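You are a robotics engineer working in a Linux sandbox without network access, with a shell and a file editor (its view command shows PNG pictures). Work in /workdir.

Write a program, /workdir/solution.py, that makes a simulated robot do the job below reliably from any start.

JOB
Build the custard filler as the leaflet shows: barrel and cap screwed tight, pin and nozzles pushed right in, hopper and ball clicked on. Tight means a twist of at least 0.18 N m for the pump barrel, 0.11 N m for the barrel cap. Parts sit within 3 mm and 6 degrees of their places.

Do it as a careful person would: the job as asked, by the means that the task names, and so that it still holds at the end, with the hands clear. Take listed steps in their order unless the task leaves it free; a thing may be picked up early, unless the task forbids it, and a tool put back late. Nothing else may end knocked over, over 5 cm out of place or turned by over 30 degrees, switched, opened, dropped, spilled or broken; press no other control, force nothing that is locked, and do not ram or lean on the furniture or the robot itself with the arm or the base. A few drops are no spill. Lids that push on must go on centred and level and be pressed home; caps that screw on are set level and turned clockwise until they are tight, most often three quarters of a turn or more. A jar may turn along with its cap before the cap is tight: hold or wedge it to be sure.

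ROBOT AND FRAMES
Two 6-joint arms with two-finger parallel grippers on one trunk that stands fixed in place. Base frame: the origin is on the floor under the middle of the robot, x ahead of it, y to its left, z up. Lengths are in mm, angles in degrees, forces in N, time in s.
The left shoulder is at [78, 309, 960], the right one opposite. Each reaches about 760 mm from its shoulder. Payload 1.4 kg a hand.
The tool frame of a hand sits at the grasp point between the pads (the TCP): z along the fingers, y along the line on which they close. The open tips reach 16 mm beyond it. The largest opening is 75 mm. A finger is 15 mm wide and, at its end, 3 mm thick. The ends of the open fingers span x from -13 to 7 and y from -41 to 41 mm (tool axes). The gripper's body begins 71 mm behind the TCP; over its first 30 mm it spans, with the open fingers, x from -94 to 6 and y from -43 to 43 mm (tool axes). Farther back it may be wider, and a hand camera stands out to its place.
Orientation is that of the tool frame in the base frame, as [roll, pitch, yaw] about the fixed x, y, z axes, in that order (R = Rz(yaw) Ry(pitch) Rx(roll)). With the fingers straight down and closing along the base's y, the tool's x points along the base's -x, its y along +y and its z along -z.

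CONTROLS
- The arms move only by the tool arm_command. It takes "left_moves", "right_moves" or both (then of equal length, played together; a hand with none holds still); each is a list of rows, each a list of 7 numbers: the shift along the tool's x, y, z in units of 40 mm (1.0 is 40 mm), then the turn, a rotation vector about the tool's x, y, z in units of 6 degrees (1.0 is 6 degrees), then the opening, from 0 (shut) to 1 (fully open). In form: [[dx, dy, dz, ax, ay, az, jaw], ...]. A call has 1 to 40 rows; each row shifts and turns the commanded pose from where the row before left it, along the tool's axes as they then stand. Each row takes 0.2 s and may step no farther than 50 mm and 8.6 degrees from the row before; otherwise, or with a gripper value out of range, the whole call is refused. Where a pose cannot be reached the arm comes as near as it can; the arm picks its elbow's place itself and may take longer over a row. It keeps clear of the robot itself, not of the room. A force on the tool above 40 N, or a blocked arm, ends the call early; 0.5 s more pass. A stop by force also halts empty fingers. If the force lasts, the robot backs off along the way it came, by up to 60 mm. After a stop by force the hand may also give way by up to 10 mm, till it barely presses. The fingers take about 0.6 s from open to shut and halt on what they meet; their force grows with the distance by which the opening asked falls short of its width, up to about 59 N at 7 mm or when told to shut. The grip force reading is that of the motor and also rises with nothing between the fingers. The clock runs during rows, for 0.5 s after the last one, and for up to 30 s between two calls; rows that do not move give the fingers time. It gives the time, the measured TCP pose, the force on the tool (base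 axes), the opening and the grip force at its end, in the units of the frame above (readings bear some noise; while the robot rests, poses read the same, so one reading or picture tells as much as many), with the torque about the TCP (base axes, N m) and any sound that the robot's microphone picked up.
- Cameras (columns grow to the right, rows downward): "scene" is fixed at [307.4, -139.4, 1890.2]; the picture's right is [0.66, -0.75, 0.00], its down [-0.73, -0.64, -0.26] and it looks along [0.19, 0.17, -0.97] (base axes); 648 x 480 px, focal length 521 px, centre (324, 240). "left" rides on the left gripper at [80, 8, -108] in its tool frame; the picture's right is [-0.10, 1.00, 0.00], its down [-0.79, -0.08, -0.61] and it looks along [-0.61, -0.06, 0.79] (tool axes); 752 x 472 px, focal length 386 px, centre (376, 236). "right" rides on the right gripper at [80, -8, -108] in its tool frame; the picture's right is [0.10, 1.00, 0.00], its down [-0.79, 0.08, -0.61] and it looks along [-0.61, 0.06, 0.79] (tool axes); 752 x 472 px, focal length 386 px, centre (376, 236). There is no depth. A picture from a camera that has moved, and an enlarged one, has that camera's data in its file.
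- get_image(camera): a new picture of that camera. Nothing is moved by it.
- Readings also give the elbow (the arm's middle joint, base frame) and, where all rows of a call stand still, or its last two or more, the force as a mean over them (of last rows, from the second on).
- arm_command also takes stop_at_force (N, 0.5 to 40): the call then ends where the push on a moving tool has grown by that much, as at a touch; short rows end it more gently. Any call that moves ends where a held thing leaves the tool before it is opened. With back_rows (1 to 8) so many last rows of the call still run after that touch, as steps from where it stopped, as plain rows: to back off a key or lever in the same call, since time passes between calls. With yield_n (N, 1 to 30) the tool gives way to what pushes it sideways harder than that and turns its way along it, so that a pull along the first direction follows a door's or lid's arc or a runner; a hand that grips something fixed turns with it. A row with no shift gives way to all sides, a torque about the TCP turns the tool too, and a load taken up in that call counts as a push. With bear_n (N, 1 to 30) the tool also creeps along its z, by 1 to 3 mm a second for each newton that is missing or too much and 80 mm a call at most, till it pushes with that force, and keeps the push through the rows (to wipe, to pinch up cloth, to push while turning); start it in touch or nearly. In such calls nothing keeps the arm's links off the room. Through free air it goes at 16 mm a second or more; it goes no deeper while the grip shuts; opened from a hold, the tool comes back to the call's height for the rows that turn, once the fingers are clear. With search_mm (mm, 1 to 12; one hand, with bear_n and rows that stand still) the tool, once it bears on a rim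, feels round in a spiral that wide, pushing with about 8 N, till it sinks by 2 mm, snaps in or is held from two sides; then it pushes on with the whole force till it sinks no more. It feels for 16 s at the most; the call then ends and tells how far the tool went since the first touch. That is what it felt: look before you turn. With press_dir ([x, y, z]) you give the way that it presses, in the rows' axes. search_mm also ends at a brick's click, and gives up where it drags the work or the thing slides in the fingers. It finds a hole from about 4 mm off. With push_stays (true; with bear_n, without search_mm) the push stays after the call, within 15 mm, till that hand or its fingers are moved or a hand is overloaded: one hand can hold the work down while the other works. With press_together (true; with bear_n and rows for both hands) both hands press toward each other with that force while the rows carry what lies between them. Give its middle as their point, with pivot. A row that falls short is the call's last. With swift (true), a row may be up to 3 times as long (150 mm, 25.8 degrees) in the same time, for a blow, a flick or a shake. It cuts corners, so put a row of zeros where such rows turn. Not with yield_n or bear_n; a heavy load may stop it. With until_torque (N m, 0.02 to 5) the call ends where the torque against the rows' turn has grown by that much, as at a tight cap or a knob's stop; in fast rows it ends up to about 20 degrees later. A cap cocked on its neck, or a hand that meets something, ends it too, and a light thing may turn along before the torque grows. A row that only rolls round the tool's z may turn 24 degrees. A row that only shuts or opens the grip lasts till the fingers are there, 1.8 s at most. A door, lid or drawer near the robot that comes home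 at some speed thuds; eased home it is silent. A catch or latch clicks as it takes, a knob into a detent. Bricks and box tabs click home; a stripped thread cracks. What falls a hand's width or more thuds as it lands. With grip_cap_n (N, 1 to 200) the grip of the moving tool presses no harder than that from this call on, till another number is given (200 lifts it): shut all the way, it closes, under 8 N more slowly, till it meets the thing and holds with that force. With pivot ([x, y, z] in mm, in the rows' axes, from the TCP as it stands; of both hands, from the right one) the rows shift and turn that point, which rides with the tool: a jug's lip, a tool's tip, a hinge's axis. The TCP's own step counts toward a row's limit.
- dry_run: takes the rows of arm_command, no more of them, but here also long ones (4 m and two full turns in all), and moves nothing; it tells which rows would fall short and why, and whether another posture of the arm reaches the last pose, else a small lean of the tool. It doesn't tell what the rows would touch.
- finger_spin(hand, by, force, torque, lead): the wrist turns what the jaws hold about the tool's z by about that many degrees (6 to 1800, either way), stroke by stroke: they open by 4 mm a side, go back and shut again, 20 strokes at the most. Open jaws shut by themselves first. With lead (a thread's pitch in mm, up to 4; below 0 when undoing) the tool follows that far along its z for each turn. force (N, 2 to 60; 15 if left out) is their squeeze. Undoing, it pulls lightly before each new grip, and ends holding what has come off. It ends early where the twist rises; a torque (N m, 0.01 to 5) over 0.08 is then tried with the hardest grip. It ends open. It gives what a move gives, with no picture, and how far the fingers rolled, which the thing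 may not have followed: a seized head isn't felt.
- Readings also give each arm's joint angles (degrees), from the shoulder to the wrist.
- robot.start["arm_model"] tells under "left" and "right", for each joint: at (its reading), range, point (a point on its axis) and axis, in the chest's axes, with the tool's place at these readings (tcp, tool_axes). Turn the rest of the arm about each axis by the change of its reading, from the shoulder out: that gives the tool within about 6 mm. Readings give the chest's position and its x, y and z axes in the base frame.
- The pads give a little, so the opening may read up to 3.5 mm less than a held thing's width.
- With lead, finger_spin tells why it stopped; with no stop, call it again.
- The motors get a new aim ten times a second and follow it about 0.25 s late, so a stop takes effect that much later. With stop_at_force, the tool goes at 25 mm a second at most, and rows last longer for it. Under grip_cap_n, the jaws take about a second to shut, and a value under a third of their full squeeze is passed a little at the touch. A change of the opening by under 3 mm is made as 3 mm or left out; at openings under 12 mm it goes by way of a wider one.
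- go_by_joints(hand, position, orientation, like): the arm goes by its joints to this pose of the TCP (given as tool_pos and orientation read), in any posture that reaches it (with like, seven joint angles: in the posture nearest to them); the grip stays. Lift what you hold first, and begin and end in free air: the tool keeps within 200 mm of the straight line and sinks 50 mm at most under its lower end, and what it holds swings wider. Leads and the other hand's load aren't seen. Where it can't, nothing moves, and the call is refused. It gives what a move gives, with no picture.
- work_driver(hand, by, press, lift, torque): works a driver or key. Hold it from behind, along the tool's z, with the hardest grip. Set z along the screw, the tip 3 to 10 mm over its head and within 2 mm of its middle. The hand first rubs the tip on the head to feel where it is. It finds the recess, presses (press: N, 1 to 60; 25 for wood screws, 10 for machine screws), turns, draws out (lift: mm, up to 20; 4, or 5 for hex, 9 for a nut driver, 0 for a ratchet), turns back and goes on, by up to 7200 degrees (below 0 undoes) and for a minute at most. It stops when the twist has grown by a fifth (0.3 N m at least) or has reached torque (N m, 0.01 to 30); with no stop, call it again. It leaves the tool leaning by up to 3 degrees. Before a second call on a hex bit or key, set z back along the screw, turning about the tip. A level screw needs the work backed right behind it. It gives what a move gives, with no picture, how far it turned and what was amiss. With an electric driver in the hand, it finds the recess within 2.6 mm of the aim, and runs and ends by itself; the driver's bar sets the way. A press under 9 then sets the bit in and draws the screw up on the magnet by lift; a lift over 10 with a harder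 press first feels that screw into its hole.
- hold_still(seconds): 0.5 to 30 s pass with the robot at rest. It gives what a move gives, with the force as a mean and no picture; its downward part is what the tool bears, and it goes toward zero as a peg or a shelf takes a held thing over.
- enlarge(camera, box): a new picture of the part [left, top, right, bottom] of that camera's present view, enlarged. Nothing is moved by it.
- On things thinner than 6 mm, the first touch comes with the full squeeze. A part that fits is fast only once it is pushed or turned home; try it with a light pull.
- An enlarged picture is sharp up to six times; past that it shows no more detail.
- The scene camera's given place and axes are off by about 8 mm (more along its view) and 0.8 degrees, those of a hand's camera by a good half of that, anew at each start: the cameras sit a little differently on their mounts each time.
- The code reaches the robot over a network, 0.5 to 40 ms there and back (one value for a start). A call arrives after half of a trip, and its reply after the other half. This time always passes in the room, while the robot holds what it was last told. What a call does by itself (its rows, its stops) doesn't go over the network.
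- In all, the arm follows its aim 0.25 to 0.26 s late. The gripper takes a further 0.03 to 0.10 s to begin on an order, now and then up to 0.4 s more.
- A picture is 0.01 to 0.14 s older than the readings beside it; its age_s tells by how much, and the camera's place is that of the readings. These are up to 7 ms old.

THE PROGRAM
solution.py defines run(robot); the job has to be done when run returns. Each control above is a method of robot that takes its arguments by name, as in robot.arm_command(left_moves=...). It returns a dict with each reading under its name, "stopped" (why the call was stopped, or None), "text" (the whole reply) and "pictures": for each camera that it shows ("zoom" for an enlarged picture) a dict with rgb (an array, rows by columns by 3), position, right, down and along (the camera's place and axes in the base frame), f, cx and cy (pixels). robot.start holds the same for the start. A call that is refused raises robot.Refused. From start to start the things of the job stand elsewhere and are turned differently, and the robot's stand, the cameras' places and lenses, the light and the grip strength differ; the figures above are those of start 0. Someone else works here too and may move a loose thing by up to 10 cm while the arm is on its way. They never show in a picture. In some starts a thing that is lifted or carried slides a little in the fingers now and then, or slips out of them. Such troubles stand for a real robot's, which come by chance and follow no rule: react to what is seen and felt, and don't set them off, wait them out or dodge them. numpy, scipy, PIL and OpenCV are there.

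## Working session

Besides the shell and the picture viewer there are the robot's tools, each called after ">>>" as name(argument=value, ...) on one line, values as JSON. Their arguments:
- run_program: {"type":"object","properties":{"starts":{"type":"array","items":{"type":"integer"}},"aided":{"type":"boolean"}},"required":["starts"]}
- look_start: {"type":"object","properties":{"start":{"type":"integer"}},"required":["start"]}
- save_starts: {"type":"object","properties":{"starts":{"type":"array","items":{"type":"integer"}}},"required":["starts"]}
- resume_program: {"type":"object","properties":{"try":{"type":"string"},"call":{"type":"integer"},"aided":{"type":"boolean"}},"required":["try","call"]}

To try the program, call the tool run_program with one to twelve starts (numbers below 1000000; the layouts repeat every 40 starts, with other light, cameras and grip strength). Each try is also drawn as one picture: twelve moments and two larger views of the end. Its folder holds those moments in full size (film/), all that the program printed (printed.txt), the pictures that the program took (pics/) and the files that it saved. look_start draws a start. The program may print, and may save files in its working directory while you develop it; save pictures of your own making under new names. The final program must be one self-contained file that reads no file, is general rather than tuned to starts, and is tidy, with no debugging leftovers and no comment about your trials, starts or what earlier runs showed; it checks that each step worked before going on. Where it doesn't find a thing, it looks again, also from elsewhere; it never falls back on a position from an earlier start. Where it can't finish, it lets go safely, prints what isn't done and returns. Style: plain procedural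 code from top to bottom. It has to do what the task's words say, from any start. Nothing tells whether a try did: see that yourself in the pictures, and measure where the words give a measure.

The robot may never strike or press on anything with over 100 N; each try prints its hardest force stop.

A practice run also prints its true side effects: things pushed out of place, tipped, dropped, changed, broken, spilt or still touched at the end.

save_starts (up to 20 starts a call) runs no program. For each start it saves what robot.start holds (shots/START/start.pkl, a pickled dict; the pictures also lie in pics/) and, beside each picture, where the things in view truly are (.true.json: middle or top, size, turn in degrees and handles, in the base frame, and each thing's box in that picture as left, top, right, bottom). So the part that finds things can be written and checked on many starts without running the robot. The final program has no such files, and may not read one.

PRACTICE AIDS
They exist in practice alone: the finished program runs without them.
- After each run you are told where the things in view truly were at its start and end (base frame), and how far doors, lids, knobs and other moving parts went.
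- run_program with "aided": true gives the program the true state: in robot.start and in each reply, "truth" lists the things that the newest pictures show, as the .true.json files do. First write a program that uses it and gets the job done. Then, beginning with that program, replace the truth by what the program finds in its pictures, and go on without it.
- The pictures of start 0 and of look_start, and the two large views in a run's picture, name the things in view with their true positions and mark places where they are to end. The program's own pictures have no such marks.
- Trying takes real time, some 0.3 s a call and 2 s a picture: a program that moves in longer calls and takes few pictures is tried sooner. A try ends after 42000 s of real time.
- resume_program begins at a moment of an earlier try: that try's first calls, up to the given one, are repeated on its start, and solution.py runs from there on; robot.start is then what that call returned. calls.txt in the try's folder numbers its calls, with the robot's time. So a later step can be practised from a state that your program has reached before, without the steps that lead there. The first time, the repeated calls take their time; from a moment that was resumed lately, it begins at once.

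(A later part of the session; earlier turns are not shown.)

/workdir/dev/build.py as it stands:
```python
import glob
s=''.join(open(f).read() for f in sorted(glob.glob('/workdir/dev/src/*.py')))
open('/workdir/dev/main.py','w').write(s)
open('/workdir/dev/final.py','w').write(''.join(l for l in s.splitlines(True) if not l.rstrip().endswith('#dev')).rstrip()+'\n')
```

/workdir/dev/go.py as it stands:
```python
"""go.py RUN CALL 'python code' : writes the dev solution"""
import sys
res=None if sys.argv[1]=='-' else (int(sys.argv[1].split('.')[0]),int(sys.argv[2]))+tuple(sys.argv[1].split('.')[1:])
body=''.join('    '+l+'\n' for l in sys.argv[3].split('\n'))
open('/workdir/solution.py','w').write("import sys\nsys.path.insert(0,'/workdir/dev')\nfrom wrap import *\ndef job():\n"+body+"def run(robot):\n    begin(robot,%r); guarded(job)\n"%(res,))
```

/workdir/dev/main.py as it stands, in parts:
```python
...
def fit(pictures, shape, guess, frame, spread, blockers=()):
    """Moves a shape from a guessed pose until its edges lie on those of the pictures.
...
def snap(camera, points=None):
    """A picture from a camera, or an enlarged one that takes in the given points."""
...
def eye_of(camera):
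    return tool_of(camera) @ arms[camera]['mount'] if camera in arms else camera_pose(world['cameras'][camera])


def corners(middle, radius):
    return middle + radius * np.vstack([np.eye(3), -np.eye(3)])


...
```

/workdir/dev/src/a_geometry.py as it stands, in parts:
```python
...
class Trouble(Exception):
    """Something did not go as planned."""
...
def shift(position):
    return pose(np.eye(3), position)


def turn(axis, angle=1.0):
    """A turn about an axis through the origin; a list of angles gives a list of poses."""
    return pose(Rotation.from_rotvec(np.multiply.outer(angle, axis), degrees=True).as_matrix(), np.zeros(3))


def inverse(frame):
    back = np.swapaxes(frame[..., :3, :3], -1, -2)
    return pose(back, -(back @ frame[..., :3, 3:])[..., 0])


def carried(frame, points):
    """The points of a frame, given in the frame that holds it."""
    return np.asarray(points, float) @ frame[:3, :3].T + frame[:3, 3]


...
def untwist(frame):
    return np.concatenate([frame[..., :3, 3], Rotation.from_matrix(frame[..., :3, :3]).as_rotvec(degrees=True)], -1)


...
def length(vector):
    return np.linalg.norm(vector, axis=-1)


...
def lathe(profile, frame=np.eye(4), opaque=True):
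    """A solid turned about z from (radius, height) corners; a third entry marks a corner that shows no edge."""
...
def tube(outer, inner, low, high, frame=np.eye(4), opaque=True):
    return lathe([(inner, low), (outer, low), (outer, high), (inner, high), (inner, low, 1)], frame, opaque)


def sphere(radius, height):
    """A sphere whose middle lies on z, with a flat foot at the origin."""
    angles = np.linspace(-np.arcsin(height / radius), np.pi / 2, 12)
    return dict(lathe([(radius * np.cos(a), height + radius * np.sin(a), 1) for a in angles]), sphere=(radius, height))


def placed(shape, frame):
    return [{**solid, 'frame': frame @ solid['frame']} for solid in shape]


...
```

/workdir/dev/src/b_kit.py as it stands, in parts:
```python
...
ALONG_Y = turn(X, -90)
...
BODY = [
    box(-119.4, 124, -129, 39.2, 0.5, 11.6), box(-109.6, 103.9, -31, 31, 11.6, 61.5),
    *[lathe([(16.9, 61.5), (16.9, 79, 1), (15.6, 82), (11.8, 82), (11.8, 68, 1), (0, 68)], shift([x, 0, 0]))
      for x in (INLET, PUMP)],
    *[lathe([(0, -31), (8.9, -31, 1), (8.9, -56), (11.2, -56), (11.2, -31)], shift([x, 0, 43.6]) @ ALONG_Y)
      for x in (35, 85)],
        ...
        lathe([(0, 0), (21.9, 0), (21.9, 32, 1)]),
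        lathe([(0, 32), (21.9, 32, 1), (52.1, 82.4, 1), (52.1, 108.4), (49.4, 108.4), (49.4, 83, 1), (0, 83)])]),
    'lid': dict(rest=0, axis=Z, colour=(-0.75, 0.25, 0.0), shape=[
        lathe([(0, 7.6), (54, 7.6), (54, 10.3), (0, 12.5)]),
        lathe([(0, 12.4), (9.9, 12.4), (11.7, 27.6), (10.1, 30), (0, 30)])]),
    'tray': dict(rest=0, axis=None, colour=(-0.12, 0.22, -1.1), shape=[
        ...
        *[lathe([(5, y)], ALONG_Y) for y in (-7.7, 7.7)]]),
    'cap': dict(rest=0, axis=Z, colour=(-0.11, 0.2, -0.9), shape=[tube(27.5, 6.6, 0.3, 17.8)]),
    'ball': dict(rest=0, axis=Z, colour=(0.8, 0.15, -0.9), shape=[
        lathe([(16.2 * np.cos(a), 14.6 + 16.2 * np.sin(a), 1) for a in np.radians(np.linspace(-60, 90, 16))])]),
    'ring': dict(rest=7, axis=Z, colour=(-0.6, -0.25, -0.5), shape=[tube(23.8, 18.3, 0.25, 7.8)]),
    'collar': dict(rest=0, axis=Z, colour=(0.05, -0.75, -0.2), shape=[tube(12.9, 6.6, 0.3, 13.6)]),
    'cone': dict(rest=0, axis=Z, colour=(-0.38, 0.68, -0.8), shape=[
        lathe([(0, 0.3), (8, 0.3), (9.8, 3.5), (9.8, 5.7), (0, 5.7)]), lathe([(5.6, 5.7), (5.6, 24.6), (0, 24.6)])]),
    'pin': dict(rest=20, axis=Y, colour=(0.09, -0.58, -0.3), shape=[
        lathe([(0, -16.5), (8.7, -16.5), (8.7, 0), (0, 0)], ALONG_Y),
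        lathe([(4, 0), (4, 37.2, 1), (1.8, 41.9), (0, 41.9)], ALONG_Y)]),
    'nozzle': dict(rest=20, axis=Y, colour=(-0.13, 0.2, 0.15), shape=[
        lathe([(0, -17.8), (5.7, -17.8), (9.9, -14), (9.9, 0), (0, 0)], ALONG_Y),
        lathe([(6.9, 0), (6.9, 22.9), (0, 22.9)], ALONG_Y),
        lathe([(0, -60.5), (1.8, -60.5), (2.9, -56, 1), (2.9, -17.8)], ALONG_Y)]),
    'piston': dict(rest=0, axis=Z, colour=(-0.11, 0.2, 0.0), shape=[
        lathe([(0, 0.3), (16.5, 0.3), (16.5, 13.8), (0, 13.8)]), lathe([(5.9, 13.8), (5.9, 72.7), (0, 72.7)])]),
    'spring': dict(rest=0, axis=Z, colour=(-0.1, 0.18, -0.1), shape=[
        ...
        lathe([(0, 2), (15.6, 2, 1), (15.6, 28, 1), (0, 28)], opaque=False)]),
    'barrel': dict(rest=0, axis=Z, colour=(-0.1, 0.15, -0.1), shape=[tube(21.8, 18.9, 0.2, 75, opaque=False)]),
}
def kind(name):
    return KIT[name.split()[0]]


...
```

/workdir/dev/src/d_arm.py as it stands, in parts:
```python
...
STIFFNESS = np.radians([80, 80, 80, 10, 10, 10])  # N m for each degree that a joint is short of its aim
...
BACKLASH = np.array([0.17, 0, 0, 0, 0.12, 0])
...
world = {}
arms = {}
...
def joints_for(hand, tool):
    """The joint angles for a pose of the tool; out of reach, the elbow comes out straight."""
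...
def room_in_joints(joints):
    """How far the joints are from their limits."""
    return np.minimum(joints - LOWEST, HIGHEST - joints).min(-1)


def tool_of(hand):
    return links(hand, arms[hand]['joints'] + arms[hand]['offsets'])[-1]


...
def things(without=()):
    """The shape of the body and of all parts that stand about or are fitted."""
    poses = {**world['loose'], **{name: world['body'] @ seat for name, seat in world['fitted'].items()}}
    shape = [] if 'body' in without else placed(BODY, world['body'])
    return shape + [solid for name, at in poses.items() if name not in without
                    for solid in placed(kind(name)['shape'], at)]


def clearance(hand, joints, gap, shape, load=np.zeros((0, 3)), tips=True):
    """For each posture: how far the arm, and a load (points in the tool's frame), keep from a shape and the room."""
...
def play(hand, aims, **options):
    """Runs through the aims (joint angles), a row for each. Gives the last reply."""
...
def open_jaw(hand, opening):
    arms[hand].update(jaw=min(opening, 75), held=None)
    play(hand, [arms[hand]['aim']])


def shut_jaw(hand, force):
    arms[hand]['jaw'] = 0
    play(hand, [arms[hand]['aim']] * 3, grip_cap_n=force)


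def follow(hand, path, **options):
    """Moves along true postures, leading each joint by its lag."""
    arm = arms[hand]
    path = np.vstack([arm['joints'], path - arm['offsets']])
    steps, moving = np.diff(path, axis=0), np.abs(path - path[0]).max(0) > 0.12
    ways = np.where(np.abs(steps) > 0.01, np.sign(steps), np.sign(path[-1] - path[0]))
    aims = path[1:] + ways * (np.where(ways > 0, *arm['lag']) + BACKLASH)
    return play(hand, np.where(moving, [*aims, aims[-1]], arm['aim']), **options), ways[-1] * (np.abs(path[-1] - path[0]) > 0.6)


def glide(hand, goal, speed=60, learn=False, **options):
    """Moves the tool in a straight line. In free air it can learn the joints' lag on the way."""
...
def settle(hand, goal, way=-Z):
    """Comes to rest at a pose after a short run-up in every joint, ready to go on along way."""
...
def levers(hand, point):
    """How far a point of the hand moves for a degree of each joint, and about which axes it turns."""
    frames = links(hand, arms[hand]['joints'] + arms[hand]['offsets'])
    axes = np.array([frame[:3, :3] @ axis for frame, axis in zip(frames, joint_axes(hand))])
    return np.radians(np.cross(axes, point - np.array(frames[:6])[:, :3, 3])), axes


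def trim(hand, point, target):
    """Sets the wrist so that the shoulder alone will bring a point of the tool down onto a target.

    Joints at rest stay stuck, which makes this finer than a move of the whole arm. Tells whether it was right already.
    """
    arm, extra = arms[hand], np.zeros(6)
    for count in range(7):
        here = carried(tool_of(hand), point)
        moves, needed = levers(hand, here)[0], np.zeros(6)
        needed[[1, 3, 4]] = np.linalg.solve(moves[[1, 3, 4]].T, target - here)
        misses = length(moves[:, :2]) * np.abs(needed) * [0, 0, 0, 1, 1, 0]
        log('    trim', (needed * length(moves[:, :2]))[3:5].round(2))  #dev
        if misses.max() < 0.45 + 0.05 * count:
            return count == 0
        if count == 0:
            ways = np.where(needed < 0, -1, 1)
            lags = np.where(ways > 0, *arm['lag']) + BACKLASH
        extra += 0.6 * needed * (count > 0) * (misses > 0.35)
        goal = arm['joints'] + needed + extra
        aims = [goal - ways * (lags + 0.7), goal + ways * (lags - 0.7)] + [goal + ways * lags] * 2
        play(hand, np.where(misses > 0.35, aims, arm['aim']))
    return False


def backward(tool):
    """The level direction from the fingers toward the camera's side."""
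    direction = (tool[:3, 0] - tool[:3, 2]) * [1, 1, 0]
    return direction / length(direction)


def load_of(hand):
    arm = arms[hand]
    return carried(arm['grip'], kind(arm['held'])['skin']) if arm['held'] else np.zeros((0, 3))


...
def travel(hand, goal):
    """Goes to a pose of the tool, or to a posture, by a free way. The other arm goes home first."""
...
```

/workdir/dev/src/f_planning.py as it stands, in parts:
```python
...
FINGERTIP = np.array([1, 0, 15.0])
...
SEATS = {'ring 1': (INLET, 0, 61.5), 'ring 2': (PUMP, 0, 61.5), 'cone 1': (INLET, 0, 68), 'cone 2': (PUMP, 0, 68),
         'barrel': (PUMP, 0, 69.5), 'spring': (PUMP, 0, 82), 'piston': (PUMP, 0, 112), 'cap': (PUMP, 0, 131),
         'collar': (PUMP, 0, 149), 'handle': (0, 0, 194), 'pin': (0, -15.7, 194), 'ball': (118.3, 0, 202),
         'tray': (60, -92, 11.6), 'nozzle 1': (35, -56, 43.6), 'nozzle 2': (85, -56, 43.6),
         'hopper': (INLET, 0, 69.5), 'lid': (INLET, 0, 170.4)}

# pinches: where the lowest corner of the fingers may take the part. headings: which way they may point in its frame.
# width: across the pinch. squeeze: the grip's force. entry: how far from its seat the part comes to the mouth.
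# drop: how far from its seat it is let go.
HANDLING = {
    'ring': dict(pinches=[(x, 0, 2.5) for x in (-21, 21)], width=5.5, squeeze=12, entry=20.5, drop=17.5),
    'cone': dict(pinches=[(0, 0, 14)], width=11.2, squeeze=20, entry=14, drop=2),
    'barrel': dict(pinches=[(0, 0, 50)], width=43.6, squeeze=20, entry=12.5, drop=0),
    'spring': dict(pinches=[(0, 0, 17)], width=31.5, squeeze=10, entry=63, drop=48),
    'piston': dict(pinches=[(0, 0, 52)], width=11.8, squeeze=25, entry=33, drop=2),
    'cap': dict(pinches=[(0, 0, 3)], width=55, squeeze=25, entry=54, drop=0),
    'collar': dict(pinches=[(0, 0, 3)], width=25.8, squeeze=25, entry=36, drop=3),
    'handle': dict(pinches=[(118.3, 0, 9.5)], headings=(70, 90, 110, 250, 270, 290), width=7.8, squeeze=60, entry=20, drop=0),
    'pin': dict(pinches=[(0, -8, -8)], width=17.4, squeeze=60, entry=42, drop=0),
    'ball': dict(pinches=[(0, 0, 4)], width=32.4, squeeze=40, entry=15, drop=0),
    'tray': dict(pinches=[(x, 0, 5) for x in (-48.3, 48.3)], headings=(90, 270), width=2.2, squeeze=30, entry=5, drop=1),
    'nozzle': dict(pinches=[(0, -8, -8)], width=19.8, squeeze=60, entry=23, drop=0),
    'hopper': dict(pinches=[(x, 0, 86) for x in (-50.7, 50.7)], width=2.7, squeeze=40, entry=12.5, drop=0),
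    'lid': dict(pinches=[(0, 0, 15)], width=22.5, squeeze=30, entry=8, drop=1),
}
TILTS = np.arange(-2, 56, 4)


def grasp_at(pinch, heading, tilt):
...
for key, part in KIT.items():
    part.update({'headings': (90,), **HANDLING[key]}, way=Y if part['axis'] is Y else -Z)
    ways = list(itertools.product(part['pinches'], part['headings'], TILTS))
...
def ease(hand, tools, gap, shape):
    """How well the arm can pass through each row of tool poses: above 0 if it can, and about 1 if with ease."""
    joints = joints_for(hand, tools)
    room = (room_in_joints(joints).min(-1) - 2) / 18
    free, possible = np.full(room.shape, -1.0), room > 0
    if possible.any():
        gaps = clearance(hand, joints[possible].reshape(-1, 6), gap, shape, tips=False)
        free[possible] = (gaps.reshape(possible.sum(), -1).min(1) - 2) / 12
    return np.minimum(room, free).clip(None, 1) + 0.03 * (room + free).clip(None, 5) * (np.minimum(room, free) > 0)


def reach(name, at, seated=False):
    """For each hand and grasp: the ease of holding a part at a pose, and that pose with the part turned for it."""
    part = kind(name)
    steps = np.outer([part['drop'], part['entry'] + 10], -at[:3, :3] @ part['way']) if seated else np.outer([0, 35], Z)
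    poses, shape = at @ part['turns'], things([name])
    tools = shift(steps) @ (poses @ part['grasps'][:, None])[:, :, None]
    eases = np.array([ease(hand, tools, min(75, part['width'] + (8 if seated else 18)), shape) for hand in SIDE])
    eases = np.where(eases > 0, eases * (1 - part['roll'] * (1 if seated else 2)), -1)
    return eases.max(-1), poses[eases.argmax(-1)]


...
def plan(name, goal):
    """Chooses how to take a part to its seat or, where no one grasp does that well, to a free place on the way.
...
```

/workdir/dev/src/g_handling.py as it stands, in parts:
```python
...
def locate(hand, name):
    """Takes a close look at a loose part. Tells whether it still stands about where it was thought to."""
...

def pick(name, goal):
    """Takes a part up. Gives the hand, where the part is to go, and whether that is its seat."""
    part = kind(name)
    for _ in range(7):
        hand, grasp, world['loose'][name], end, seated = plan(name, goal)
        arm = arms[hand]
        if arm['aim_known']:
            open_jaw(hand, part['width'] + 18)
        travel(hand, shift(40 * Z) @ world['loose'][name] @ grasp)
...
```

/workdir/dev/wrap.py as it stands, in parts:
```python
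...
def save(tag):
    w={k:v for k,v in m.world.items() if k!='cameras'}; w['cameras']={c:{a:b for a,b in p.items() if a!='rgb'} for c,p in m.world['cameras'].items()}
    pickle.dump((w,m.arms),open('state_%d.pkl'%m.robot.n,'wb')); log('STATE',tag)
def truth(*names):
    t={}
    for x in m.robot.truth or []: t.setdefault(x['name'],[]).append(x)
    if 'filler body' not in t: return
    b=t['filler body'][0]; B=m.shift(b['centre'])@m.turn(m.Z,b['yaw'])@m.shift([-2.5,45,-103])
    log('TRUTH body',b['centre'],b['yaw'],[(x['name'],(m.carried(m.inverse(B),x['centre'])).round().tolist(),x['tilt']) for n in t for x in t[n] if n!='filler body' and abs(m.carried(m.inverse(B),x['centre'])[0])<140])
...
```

View /workdir/view/m.png

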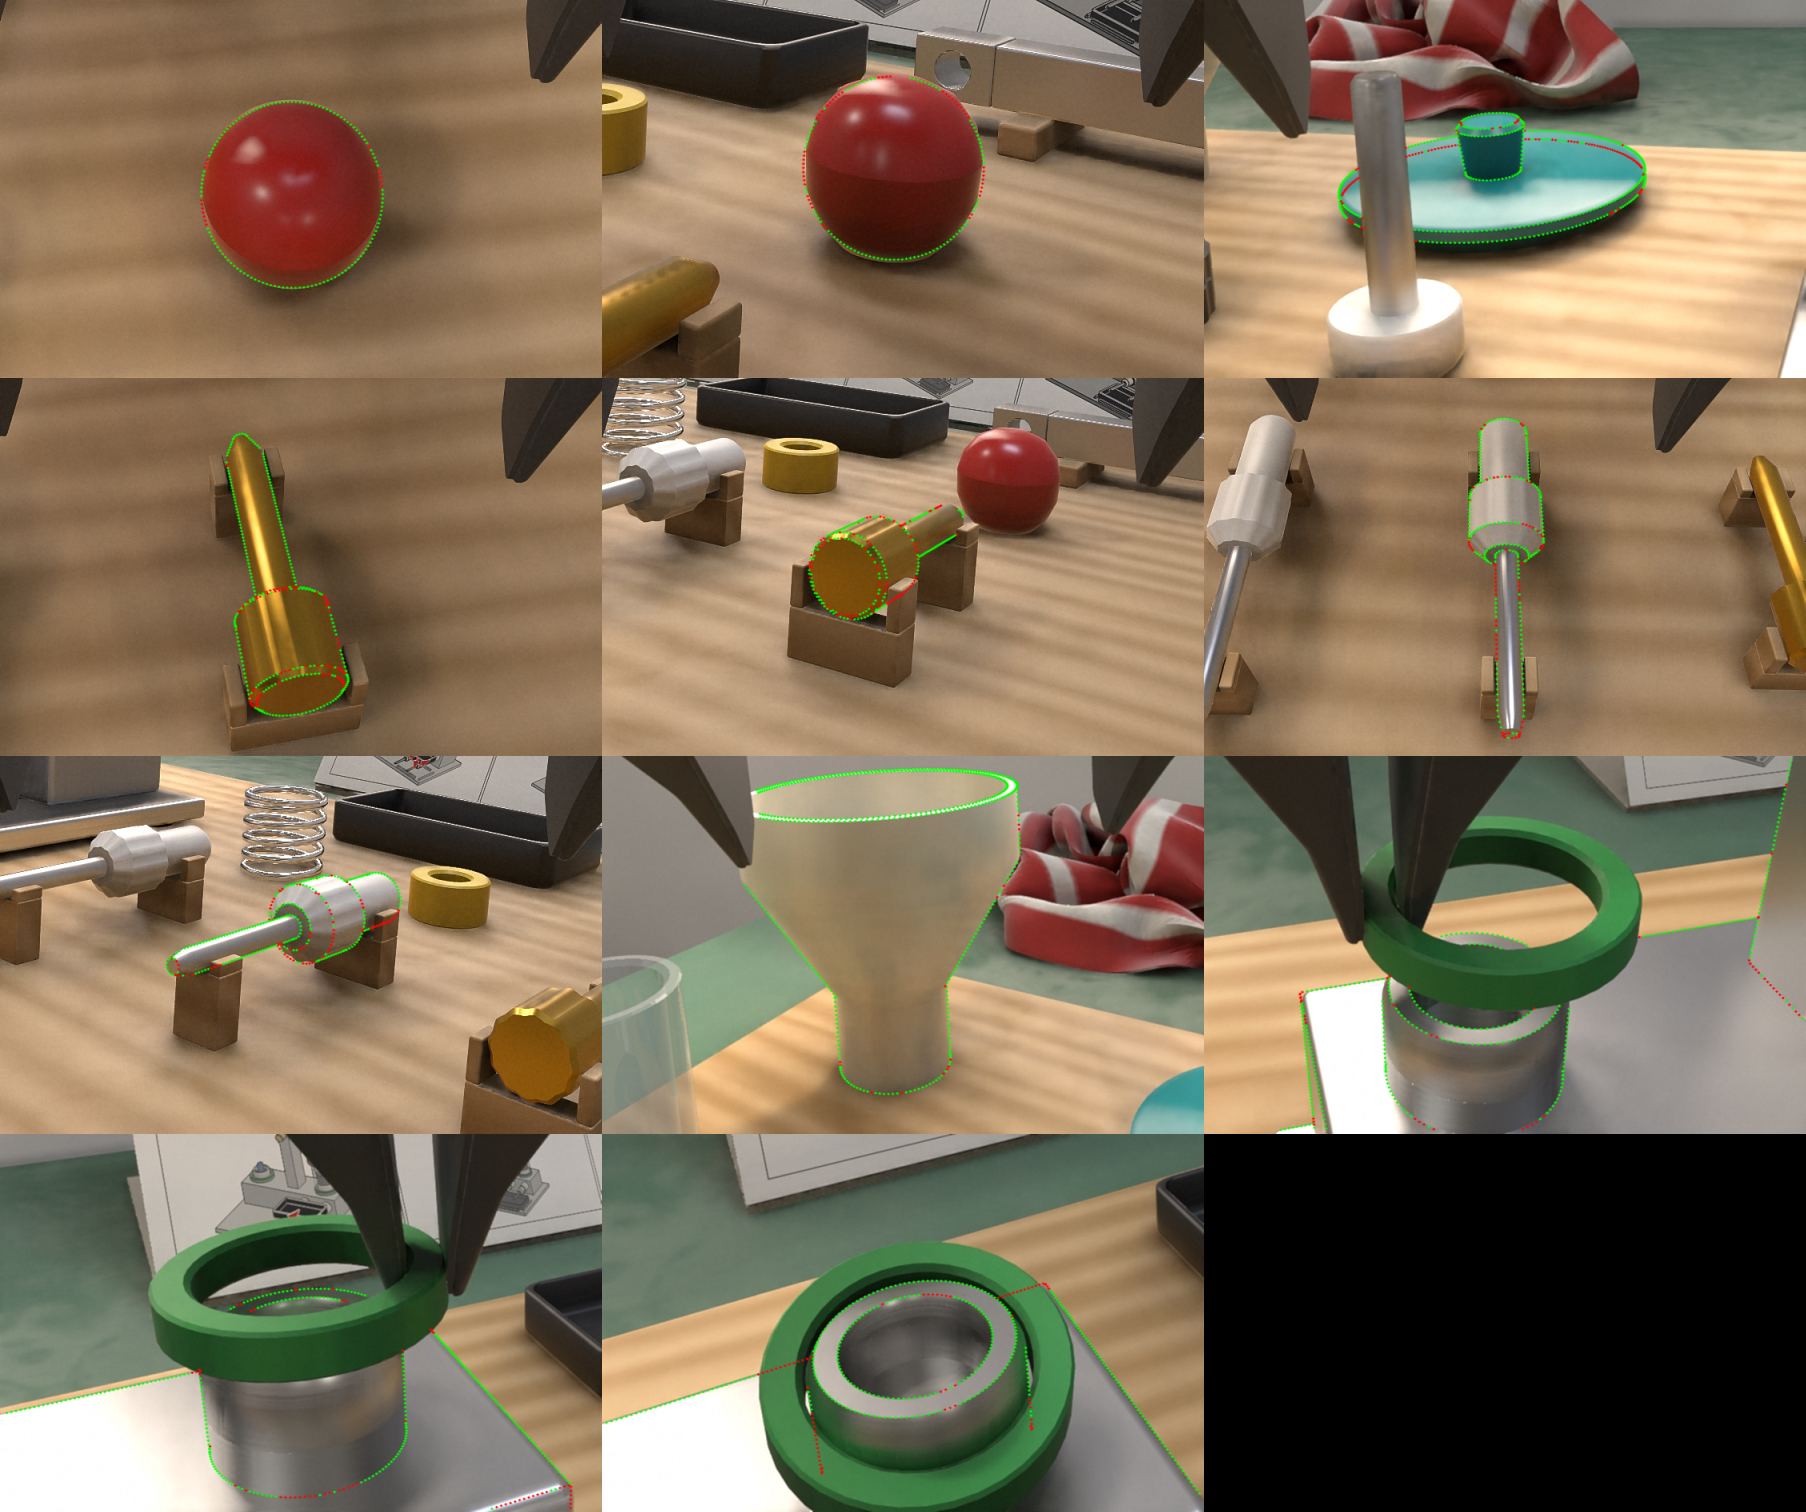

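```bash
cd /workdir/dev; python3 - <<'E'
s=open('src/b_kit.py').read()
def rep(a,b):
    global s
    assert s.count(a)==1,a
    s=s.replace(a,b)
rep("lathe([(16.9, 61.5), (16.9, 79, 1), (15.6, 82), (11.8, 82), (11.8, 68, 1), (0, 68)]","lathe([(16.9, 61.5), (16.9, 79.5, 1), (15.6, 82), (11.9, 82), (11.9, 68, 1), (0, 68)]")
rep("(52.1, 82.4, 1), (52.1, 108.4), (49.4, 108.4), (49.4, 83, 1), (0, 83)","(52.4, 82.7, 1), (52.4, 108.8), (49, 108.8), (49, 83, 1), (0, 83)")
rep("""lathe([(0, 7.6), (54, 7.6), (54, 10.3), (0, 12.5)]),
        lathe([(0, 12.4), (9.9, 12.4), (11.7, 27.6), (10.1, 30), (0, 30)])""","""lathe([(0, 7), (54, 7), (54, 10.4), (0, 10.4)]), lathe([(0, 10.4), (50, 10.4, 1), (0, 12)]),
        lathe([(0, 11.6), (9.9, 11.6), (12, 27.9), (10.3, 30), (0, 30)])""")
rep("shape=[tube(27.5, 6.6, 0.3, 17.8)]","shape=[\n        lathe([(0, 0.2), (27.65, 0.2), (27.65, 18), (6.9, 18), (6.9, 12, 1), (0, 12)])]")
rep("""shape=[
        lathe([(16.2 * np.cos(a), 14.6 + 16.2 * np.sin(a), 1) for a in np.radians(np.linspace(-60, 90, 16))])]""","shape=[sphere(16.25, 15)]")
rep("shape=[tube(23.8, 18.3, 0.25, 7.8)]","shape=[\n        lathe([(18, 0.4), (24, 0.4), (24, 7.35), (23.45, 8), (18.6, 8), (18, 7.35, 1), (18, 0.4, 1)])]")
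rep("shape=[tube(12.9, 6.6, 0.3, 13.6)]","shape=[\n        lathe([(6.65, 0.4), (13, 0.2), (13, 13.2), (12.45, 14), (7.6, 14), (6.65, 12.7), (6.65, 0.4, 1)])]")
rep("lathe([(0, 0.3), (8, 0.3), (9.8, 3.5), (9.8, 5.7), (0, 5.7)]), lathe([(5.6, 5.7), (5.6, 24.6), (0, 24.6)])]","lathe([(0, 0), (8.5, 0), (10, 2, 1), (10, 6), (0, 6)]), lathe([(5.95, 6), (5.95, 23, 1), (5.1, 25), (0, 25)])]")
rep("""lathe([(0, -16.5), (8.7, -16.5), (8.7, 0), (0, 0)], ALONG_Y),
        lathe([(4, 0), (4, 37.2, 1), (1.8, 41.9), (0, 41.9)], ALONG_Y)""","""lathe([(0, -16.6), (8.1, -16.6), (8.9, -15.8, 1), (8.9, -0.5), (0, -0.5)], ALONG_Y),
        lathe([(4, 0), (4, 36.8, 1), (1.5, 42), (0, 42)], ALONG_Y)""")
rep("""lathe([(0, -17.8), (5.7, -17.8), (9.9, -14), (9.9, 0), (0, 0)], ALONG_Y),
        lathe([(6.9, 0), (6.9, 22.9), (0, 22.9)], ALONG_Y),
        lathe([(0, -60.5), (1.8, -60.5), (2.9, -56, 1), (2.9, -17.8)], ALONG_Y)""","""lathe([(0, -18), (5.8, -18), (10, -14), (10, 0), (0, 0)], ALONG_Y),
        lathe([(7, 0), (7, 22.9), (0, 22.9)], ALONG_Y),
        lathe([(0, -61), (1.8, -61), (3, -56.5, 1), (3, -18)], ALONG_Y)""")
rep("lathe([(0, 0.3), (16.5, 0.3), (16.5, 13.8), (0, 13.8)]), lathe([(5.9, 13.8), (5.9, 72.7), (0, 72.7)])]","lathe([(0, 0.1), (16.5, 0.1), (16.5, 13.9), (0, 13.9)]),\n        lathe([(6, 13.9), (6, 70.6, 1), (5.15, 73), (0, 73)])]")
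rep("tube(21.8, 18.9, 0.2, 75, opaque=False)","tube(22, 19.2, 0.2, 75, opaque=False)")
open('src/b_kit.py','w').write(s)

s=open('src/d_arm.py').read()
rep('''def follow(hand, path, **options):''','''def resting(hand):
    """The aim that leaves each joint where it is, in the middle of what its friction holds."""
    return arms[hand]['read'] + (arms[hand]['lag'][0] - arms[hand]['lag'][1]) / 2


def follow(hand, path, **options):''')
rep("    return play(hand, np.where(moving, [*aims, aims[-1]], arm['aim']), **options), ways[-1] * (np.abs(path[-1] - path[0]) > 0.6)",
"    reply = play(hand, np.where(moving, [*aims, aims[-1]], resting(hand)), **options)\n    return reply, ways[-1] * (np.abs(path[-1] - path[0]) > 0.6)")
a=s.index('def trim('); b=s.index('def backward(')
s=s[:a]+'''def trim(hand, point, target):
    """Sets the wrist so that the shoulder alone will bring a point of the tool down onto a target.

    Joints at rest stay stuck, which makes this finer than a move of the whole arm.
    """
    arm, extra = arms[hand], np.zeros(6)
    for count in range(7):
        here = carried(tool_of(hand), point)
        moves, needed = levers(hand, here)[0], np.zeros(6)
        needed[[1, 3, 4]] = np.linalg.solve(moves[[1, 3, 4]].T, target - here)
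        misses = length(moves[:, :2]) * np.abs(needed) * [0, 0, 0, 1, 1, 0]
        log('    trim', (needed * length(moves[:, :2]))[3:5].round(2), (here - target)[2].round(1))  #dev
        if misses.max() < 0.5 + 0.1 * count:
            return
        if count == 0:
            ways = np.where(needed < 0, -1, 1)
            lags = np.where(ways > 0, *arm['lag']) + BACKLASH
        extra += 0.5 * needed * (count > 0) * (misses > 0.45)
        goal = arm['joints'] + needed + extra
        aims = [goal - ways * (lags + 0.8)] * 2 + [goal + ways * lags] * 2
        play(hand, np.where(misses > 0.45, aims, resting(hand)))


def push(hand, tool, point, forces, **options):
    """Aims at a pose of the tool, and past it by what it takes to push at a point with each force in turn."""
    arm, joints = arms[hand], joints_for(hand, tool)
    ways = np.clip(20 * (joints_for(hand, shift(forces[0] / length(forces[0])) @ tool) - joints), -1, 1)
    bends = np.asarray(forces) @ np.degrees(levers(hand, point)[0]).T / 1000 / STIFFNESS
    return play(hand, joints - arm['offsets'] + ways * np.where(ways > 0, *arm['lag']) + bends, **options)


'''+s[b:]
open('src/d_arm.py','w').write(s)

s=open('src/f_planning.py').read()
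a=s.index("# pinches: where"); b=s.index("TILTS =")
s=s[:a]+'''# pinches: where the lowest corner of the fingers may take the part. headings: which way they may point in its frame.
# width: across the pinch. squeeze: the grip's force. entry: how far from its seat the part comes to the mouth.
# drop: how far from its seat it is let go. mate: the part that it goes into or onto.
# tight: the twist that it is screwed to. pressed: whether it has to be pressed home.
HANDLING = {
    'ring': dict(pinches=[(x, 0, 3) for x in (-21, 21)], width=6, squeeze=12, entry=20.5, drop=17),
    'cone': dict(pinches=[(0, 0, 14)], width=12, squeeze=20, entry=14, drop=2),
    'barrel': dict(pinches=[(0, 0, 50)], width=44, squeeze=20, entry=12.5, drop=0, tight=0.18),
    'spring': dict(pinches=[(0, 0, 17)], width=32, squeeze=10, entry=63, drop=49, mate='barrel'),
    'piston': dict(pinches=[(0, 0, 52)], width=12, squeeze=25, entry=33, drop=2, mate='barrel'),
    'cap': dict(pinches=[(0, 0, 3)], width=55.5, squeeze=25, entry=43, drop=0, mate='piston', tight=0.11),
    'collar': dict(pinches=[(0, 0, 3)], width=26, squeeze=25, entry=36, drop=3, mate='piston'),
    'handle': dict(pinches=[(118.3, 0, 9.5)], headings=(70, 90, 110, 250, 270, 290), width=8, squeeze=60, entry=20,
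                   drop=0),
    'pin': dict(pinches=[(0, 0.5, -4.5)], width=17.5, squeeze=60, entry=42, drop=11, pressed=True),
    'ball': dict(pinches=[(0, 0, 4)], width=32, squeeze=60, entry=15, drop=0, mate='handle', pressed=True),
    'tray': dict(pinches=[(x, 0, 5) for x in (-48.3, 48.3)], headings=(90, 270), width=2.2, squeeze=30, entry=5, drop=1),
    'nozzle': dict(pinches=[(0, -9, -7)], width=19.8, squeeze=60, entry=23, drop=0, pressed=True),
    'hopper': dict(pinches=[(x, 0, 86) for x in (-50.7, 50.7)], width=3.2, squeeze=40, entry=12.5, drop=0, pressed=True),
    'lid': dict(pinches=[(0, 0, 15)], width=23, squeeze=30, entry=8, drop=1, mate='hopper'),
}
'''+s[b:]
rep("part.update({'headings': (90,), **HANDLING[key]}, way=","part.update({'headings': (90,), 'mate': None, 'tight': 0, 'pressed': False, **HANDLING[key]})\n    part.update(way=")
rep("    room = (room_in_joints(joints).min(-1) - 2) / 18\n","    room = np.minimum((room_in_joints(joints) - 2) / 18, (joints[..., 2] - 22) / 45).min(-1)  # a bent elbow is steadier\n")
rep('''def reach(name, at, seated=False):
    """For each hand and grasp: the ease of holding a part at a pose, and that pose with the part turned for it."""''','''def reach(name, at, seated=False):
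    """For each hand and grasp: the ease of holding a part at a pose, and that pose with the part turned for it."""''')
rep("    return eases.max(-1), poses","    if seated and part['tight']:\n        eases *= np.clip((eases > 0.1).sum(-1, keepdims=True) / 20, 0.1, 1)\n    return eases.max(-1), poses")
open('src/f_planning.py','w').write(s)

s=open('src/g_handling.py').read()
a=s.index("def pick(")
s=s[:a]+'''def grasp(hand, name, at, tool):
    """Shuts the fingers on a part, which should be at a pose for which the tool was to be at another."""
    arm, part = arms[hand], kind(name)
    log('pick miss', untwist(inverse(tool) @ tool_of(hand)).round(1))  #dev
    shut_jaw(hand, part['squeeze'])
    log('gap', arm['gap'], 'for', part['width'], untwist(inverse(tool) @ tool_of(hand)).round(1))  #dev
    off_centre = carried(inverse(tool_of(hand)) @ tool, FINGERTIP)[1]
    arm.update(held=name, grip=shift(-off_centre * Y) @ inverse(tool_of(hand)) @ at)
    return holding(hand)


def holding(hand):
    """Whether the fingers stand as far apart as the part in them is wide."""
    width = kind(arms[hand]['held'])['width']
    return max(width - 4.5, 0.25 * width) < arms[hand]['gap'] < width + 3


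def pick(name, goal):
    """Takes a part up. Gives the hand, where the part is to go, and whether that is its seat."""
    part = kind(name)
    for _ in range(7):
        hand, hold, world['loose'][name], end, seated = plan(name, goal)
        if arms[hand]['aim_known']:
            open_jaw(hand, part['width'] + 18)
        travel(hand, shift(40 * Z) @ world['loose'][name] @ hold)
        settle(hand, shift(32 * Z) @ world['loose'][name] @ hold)
        if not locate(hand, name):
            continue
        settle(hand, shift(24 * Z) @ world['loose'][name] @ hold)
        if not locate(hand, name):
            continue
        at = world['loose'][name]
        glide(hand, at @ hold, 40)
        if grasp(hand, name, at, at @ hold):
            glide(hand, shift(25 * Z) @ tool_of(hand))
            if see_held(hand, [snap(hand, held_points(hand))], things([name])):
                del world['loose'][name]
                return hand, end, seated
            glide(hand, shift(2 * Z) @ at @ hold)
        open_jaw(hand, part['width'] + 18)
        glide(hand, shift(35 * Z) @ at @ hold)
    raise Trouble('the %s cannot be taken up' % name)


def held_pose(hand):
    return tool_of(hand) @ arms[hand]['grip']


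def held_points(hand):
    skin = carried(tool_of(hand), load_of(hand))
    return np.vstack([skin + 12, skin - 12])


def see_held(hand, pictures, blockers):
    """Measures how the part sits in the fingers. Tells whether it is there."""
    arm, best = arms[hand], (None, 0)
    pinch = tool_of(hand) @ shift([-2, 0, 10])
    for spread in ([1, 0.6, 1, 0.7, 2, 0.7], [4, 1, 4, 2, 7, 2], [7, 1.5, 7, 4, 16, 4]):
        result = fit(pictures, kind(arm['held'])['shape'], held_pose(hand), pinch, spread, blockers)
        best = result if result[1] > best[1] + 0.04 else best
        if best[1] > 0.52:
            break
    if best[1] > 0.38:
        arm['grip'] = inverse(tool_of(hand)) @ best[0]
    return best[1] > 0.38 and holding(hand)


def let_go(hand, way=-Z):
    """Opens the fingers and draws them back against a direction."""
    open_jaw(hand, kind(arms[hand]['held'])['width'] + 10)
    glide(hand, shift(-30 * way) @ tool_of(hand), 50)


def set_down(hand, place):
    """Sets the held part down on the board."""
    arm, tool = arms[hand], place @ inverse(arms[hand]['grip'])
    travel(hand, shift(30 * Z) @ tool)
    glide(hand, shift(-4 * Z) @ tool, 35)
    world['loose'][arm['held']] = held_pose(hand)
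    let_go(hand)


# ---------------------------------------------------------------- putting parts in

def assembly(without=None):
    """The shape of the parts that are fitted."""
    return [solid for name, seat in world['fitted'].items() if name != without
            for solid in placed(kind(name)['shape'], world['body'] @ seat)]


def seat_of(name):
    """A part's seat in the body's frame, shifted with the part that it goes into or onto."""
    part, mouth = kind(name), SEATS[name] - kind(name)['entry'] * kind(name)['way']
    moved = world['fitted'][part['mate']] @ inverse(shift(SEATS[part['mate']])) if part['mate'] else np.eye(4)
    return shift(SEATS[name] + carried(moved, mouth) - mouth)


def way_of(name):
    return world['body'][:3, :3] @ kind(name)['way']


def look(hand, name, wide=1.5):
    """Measures the body, the mate and the held part from close by a part's seat. Gives an enlarged picture."""
    part, arm = kind(name), arms[hand]
    mouth = world['body'] @ shift(SEATS[name] - part['entry'] * part['way'])
    held = placed(part['shape'], held_pose(hand)) if arm['held'] else []
    points = corners(mouth[:3, 3], 35)
    pictures = [snap(hand), snap(hand, np.vstack([points, held_points(hand)]) if held else points)]
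    for count, spread in ((1, wide), (2, 1)):
        world['body'], _ = fit(pictures[:count], BODY, world['body'], mouth, [spread] * 3 + [spread / 4] * 3,
                               held + assembly())
    body, mate = placed(BODY, world['body']), part['mate']
    if mate:
        at, quality = fit(pictures, kind(mate)['shape'], world['body'] @ world['fitted'][mate], mouth,
                          [1.2, 1.2, 0.5, 0.8, 0.8, 0.4], held + body + assembly(mate))
        if quality > 0.4:
            world['fitted'][mate] = inverse(world['body']) @ at
    if held and not see_held(hand, pictures[1:], body + assembly(name)):
        raise Trouble('the %s has left the fingers' % name)
    log('look', name, misfit(hand, name).round(1) if held else '', mate and (seat_of(name)[:3, 3] - SEATS[name]).round(1))  #dev
    return pictures[1]


def come_near(hand, name, tool):
    """Goes to a pose near a part's seat, given in the body's frame, after a look from farther off."""
    for back in (45, 20, 0):
        off = shift(back * (backward(world['body'] @ tool) + 0.5 * Z)) @ world['body'] @ tool
        joints = joints_for(hand, off)
        if room_in_joints(joints) > 3 and clearance(hand, [joints], arms[hand]['gap'], things(), load_of(hand))[0] > 8:
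            break
    travel(hand, off)
    look(hand, name, 5)
    travel(hand, world['body'] @ tool)


def misfit(hand, name):
    """The shift and turn of the held part from its seat."""
    return untwist(inverse(world['body'] @ seat_of(name)) @ held_pose(hand))


def short_of(hand, name):
    """How far the held part still has to go along its way."""
    return -misfit(hand, name)[:3] @ kind(name)['way']


def off_line(hand, name):
    return length(np.cross(misfit(hand, name)[:3], kind(name)['way']))


def tool_before(hand, name, back):
    """The tool's pose when the held part is that far from its seat. Once well in, it heads for the plain seat."""
    part = kind(name)
    seat = seat_of(name) if back > part['entry'] - 20 else shift(SEATS[name])
    return world['body'] @ shift(-back * part['way']) @ seat @ inverse(arms[hand]['grip'])


def sideways(hand, name):
    """The direction across a part's way in which the camera judges distances worst, and the one square to it."""
    across = np.cross(held_pose(hand)[:3, 3] - eye_of(hand)[:3, 3], way_of(name))
    return np.cross(way_of(name), across) / length(across), across / length(across)


def rock(hand, name, force):
    """Pushes the held part lightly along its way and moves it round, so that it slips in."""
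    angles, sizes = np.arange(20) * np.pi / 3, np.r_[np.linspace(0.7, 1.7, 15), 1.3, 0.9, 0.5, 0, 0]
    round_and_round = np.c_[np.sin(angles), 0.7 * np.sin(angles - np.minimum(angles, np.pi / 2))] * sizes[:, None]
    push(hand, tool_before(hand, name, short_of(hand, name)), held_pose(hand)[:3, 3],
         force * way_of(name) + round_and_round @ sideways(hand, name))
    log('rock', misfit(hand, name).round(1))  #dev


def enter(hand, name):
    """Steers the held part by sight into the mouth of its seat. Where it sticks, it tries again a little aside."""
    arm, part, upright = arms[hand], kind(name), kind(name)['way'][2] != 0
    inside = max(part['entry'] - 4, part['drop'] + 2)
    for aside in (0, 0, 1.2, -1.2, 0, 2.4, -2.4, 0, 3.5, -3.5):
        offset = shift(aside * sideways(hand, name)[0])
        for _ in range(4):
            settle(hand, offset @ tool_before(hand, name, part['entry'] + 10), way_of(name))
            look(hand, name)
            error = untwist(inverse(offset @ tool_before(hand, name, short_of(hand, name)) @ arm['grip']) @ held_pose(hand))
            if length(error[:3]) < (3 if upright else 1.2) and length(error[3:]) < 2 and short_of(hand, name) > part['entry'] + 6:
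                break
        if upright:
            trim(hand, arm['grip'][:3, 3], (offset @ tool_before(hand, name, part['entry']) @ arm['grip'])[:3, 3])
            lower = (part['entry'] - 7 - short_of(hand, name)) / levers(hand, held_pose(hand)[:3, 3])[0][1, 2]
            lead = (arm['lag'][0] + arm['lag'][1]) / 2 + lower * np.array([[0.3], [0.6], [0.8], [1], [1]])
            play(hand, resting(hand) + lead * np.eye(6)[1])
        else:
            glide(hand, offset @ tool_before(hand, name, part['entry'] - 8), 14)
        log('dip', aside, misfit(hand, name).round(1), 'inside', inside)  #dev
        if short_of(hand, name) > inside:
            rock(hand, name, 2.5)
        look(hand, name)
        if short_of(hand, name) < inside and off_line(hand, name) < 3.5:
            return
        glide(hand, shift((short_of(hand, name) - part['entry'] - 16) * way_of(name)) @ tool_of(hand), 40)
    raise Trouble('the %s does not go into its seat' % name)


def feed(hand, name):
    """Moves the held part on along its way, a little at a time, until it is at its depth or sticks."""
    part = kind(name)
    for _ in range(8):
        if short_of(hand, name) < part['drop'] + 1.5:
            return
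        back = max(short_of(hand, name) - 14, part['drop'] - 1)
        glide(hand, tool_before(hand, name, back), 35)
        log('feed', round(back, 1), misfit(hand, name).round(1), arms[hand]['force'])  #dev
        if short_of(hand, name) > back + 4:
            rock(hand, name, 3.5)
            if short_of(hand, name) > back + 4:
                return


def see_seated(hand, name):
    """Measures where a part that has been let go sits on the body."""
    part, close = kind(name), look(hand, name, 2)
    guess = world['body'] @ seat_of(name)
    at, quality = fit([close], part['shape'], guess, guess @ shift(part['middle']), [1.5, 1.5, 3, 2, 2, 1],
                      placed(BODY, world['body']) + assembly(name))
    log('SEATED', name, round(quality, 2), untwist(inverse(guess) @ at).round(1))  #dev
    return inverse(world['body']) @ at


def bring(name):
    """Takes a part up and feeds it into its seat. Gives the hand that holds it there."""
    seated = False
    while not seated:
        goal = world['body'] @ shift(SEATS[name])
        hand, end, seated = pick(name, goal)
        if not seated:
            set_down(hand, end)
    arms[hand]['grip'] = arms[hand]['grip'] @ inverse(end) @ goal
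    come_near(hand, name, inverse(world['body']) @ tool_before(hand, name, kind(name)['entry'] + 20))
    enter(hand, name)
    feed(hand, name)
    save('fed ' + name)  #dev
    return hand


def put_in(name):
    hand = bring(name)
    let_go(hand, way_of(name))
    world['fitted'][name] = shift(SEATS[name])
    world['fitted'][name] = see_seated(hand, name)
    truth()  #dev
    save(name)  #dev
'''
open('src/g_handling.py','w').write(s)
E
python3 build.py; python3 go.py 15 92 "
for n in ['ring 2','cone 1','cone 2']: m.put_in(n)
m.bring('barrel')"
```

```text
(no output)
```

>>> resume_program(try="015_start0", call=92, aided=true)

```text
start 0: the program ran to its end; ended at 287 s after 134 calls; force stops 0; side effects: cf barrel is still touched; picture: runs/021_start0/film.png
truly, at the start (base frame, mm): filler body middle [510.0, 40.0, 855.0], turned -91.0 degrees; valve cone middle [428.0, 288.0, 764.0], turned -91.0 degrees; seal ring middle [429.0, 448.0, 763.0], turned -91.0 degrees; valve cone middle [427.0, 228.0, 764.0], turned -91.0 degrees; seal ring middle [428.0, 363.0, 763.0], turned -91.0 degrees; return spring middle [558.0, -153.0, 767.0], turned -91.0 degrees; piston middle [517.0, 258.0, 788.0], turned -91.0 degrees; dose collar middle [558.0, -223.0, 759.0], turned -91.0 degrees; pump handle middle [642.0, -334.0, 776.0], turned -91.0 degrees; pivot pin middle [460.0, -307.0, 772.0], turned -91.0 degrees; drip catcher middle [643.0, -184.0, 761.0], turned -91.0 degrees; filling nozzle middle [458.0, -162.0, 772.0], turned -91.0 degrees; filling nozzle middle [458.0, -232.0, 772.0], turned -91.0 degrees; hopper top middle [628.0, 276.0, 767.0], turned -91.0 degrees; pump barrel middle [519.0, 438.0, 789.0], turned -91.0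 degrees; barrel cap middle [518.0, 348.0, 761.0], turned -91.0 degrees
truly, at the end (base frame, mm): filler body middle [510.0, 40.0, 855.0], turned -91.0 degrees; valve cone middle [554.0, -28.0, 834.0], turned -27.0 degrees; seal ring middle [554.0, -28.0, 818.0], turned -153.0 degrees; valve cone middle [556.0, 122.0, 834.0], turned -97.0 degrees; seal ring middle [556.0, 122.0, 818.0], turned -163.0 degrees; return spring middle [558.0, -153.0, 767.0], turned -91.0 degrees; piston middle [517.0, 258.0, 788.0], turned -91.0 degrees; dose collar middle [558.0, -223.0, 759.0], turned -91.0 degrees; pump handle middle [642.0, -334.0, 776.0], turned -91.0 degrees; pivot pin middle [460.0, -307.0, 772.0], turned -91.0 degrees; drip catcher middle [643.0, -184.0, 761.0], turned -91.0 degrees; filling nozzle middle [458.0, -162.0, 772.0], turned -91.0 degrees; filling nozzle middle [458.0, -232.0, 772.0], turned -91.0 degrees; hopper top middle [628.0, 276.0, 767.0], turned -91.0 degrees; pump barrel middle [555.0, -28.0, 865.0], turned -101.0 degrees; barrel cap middle [518.0, 348.0, 761.0], turned -91.0 degrees
```

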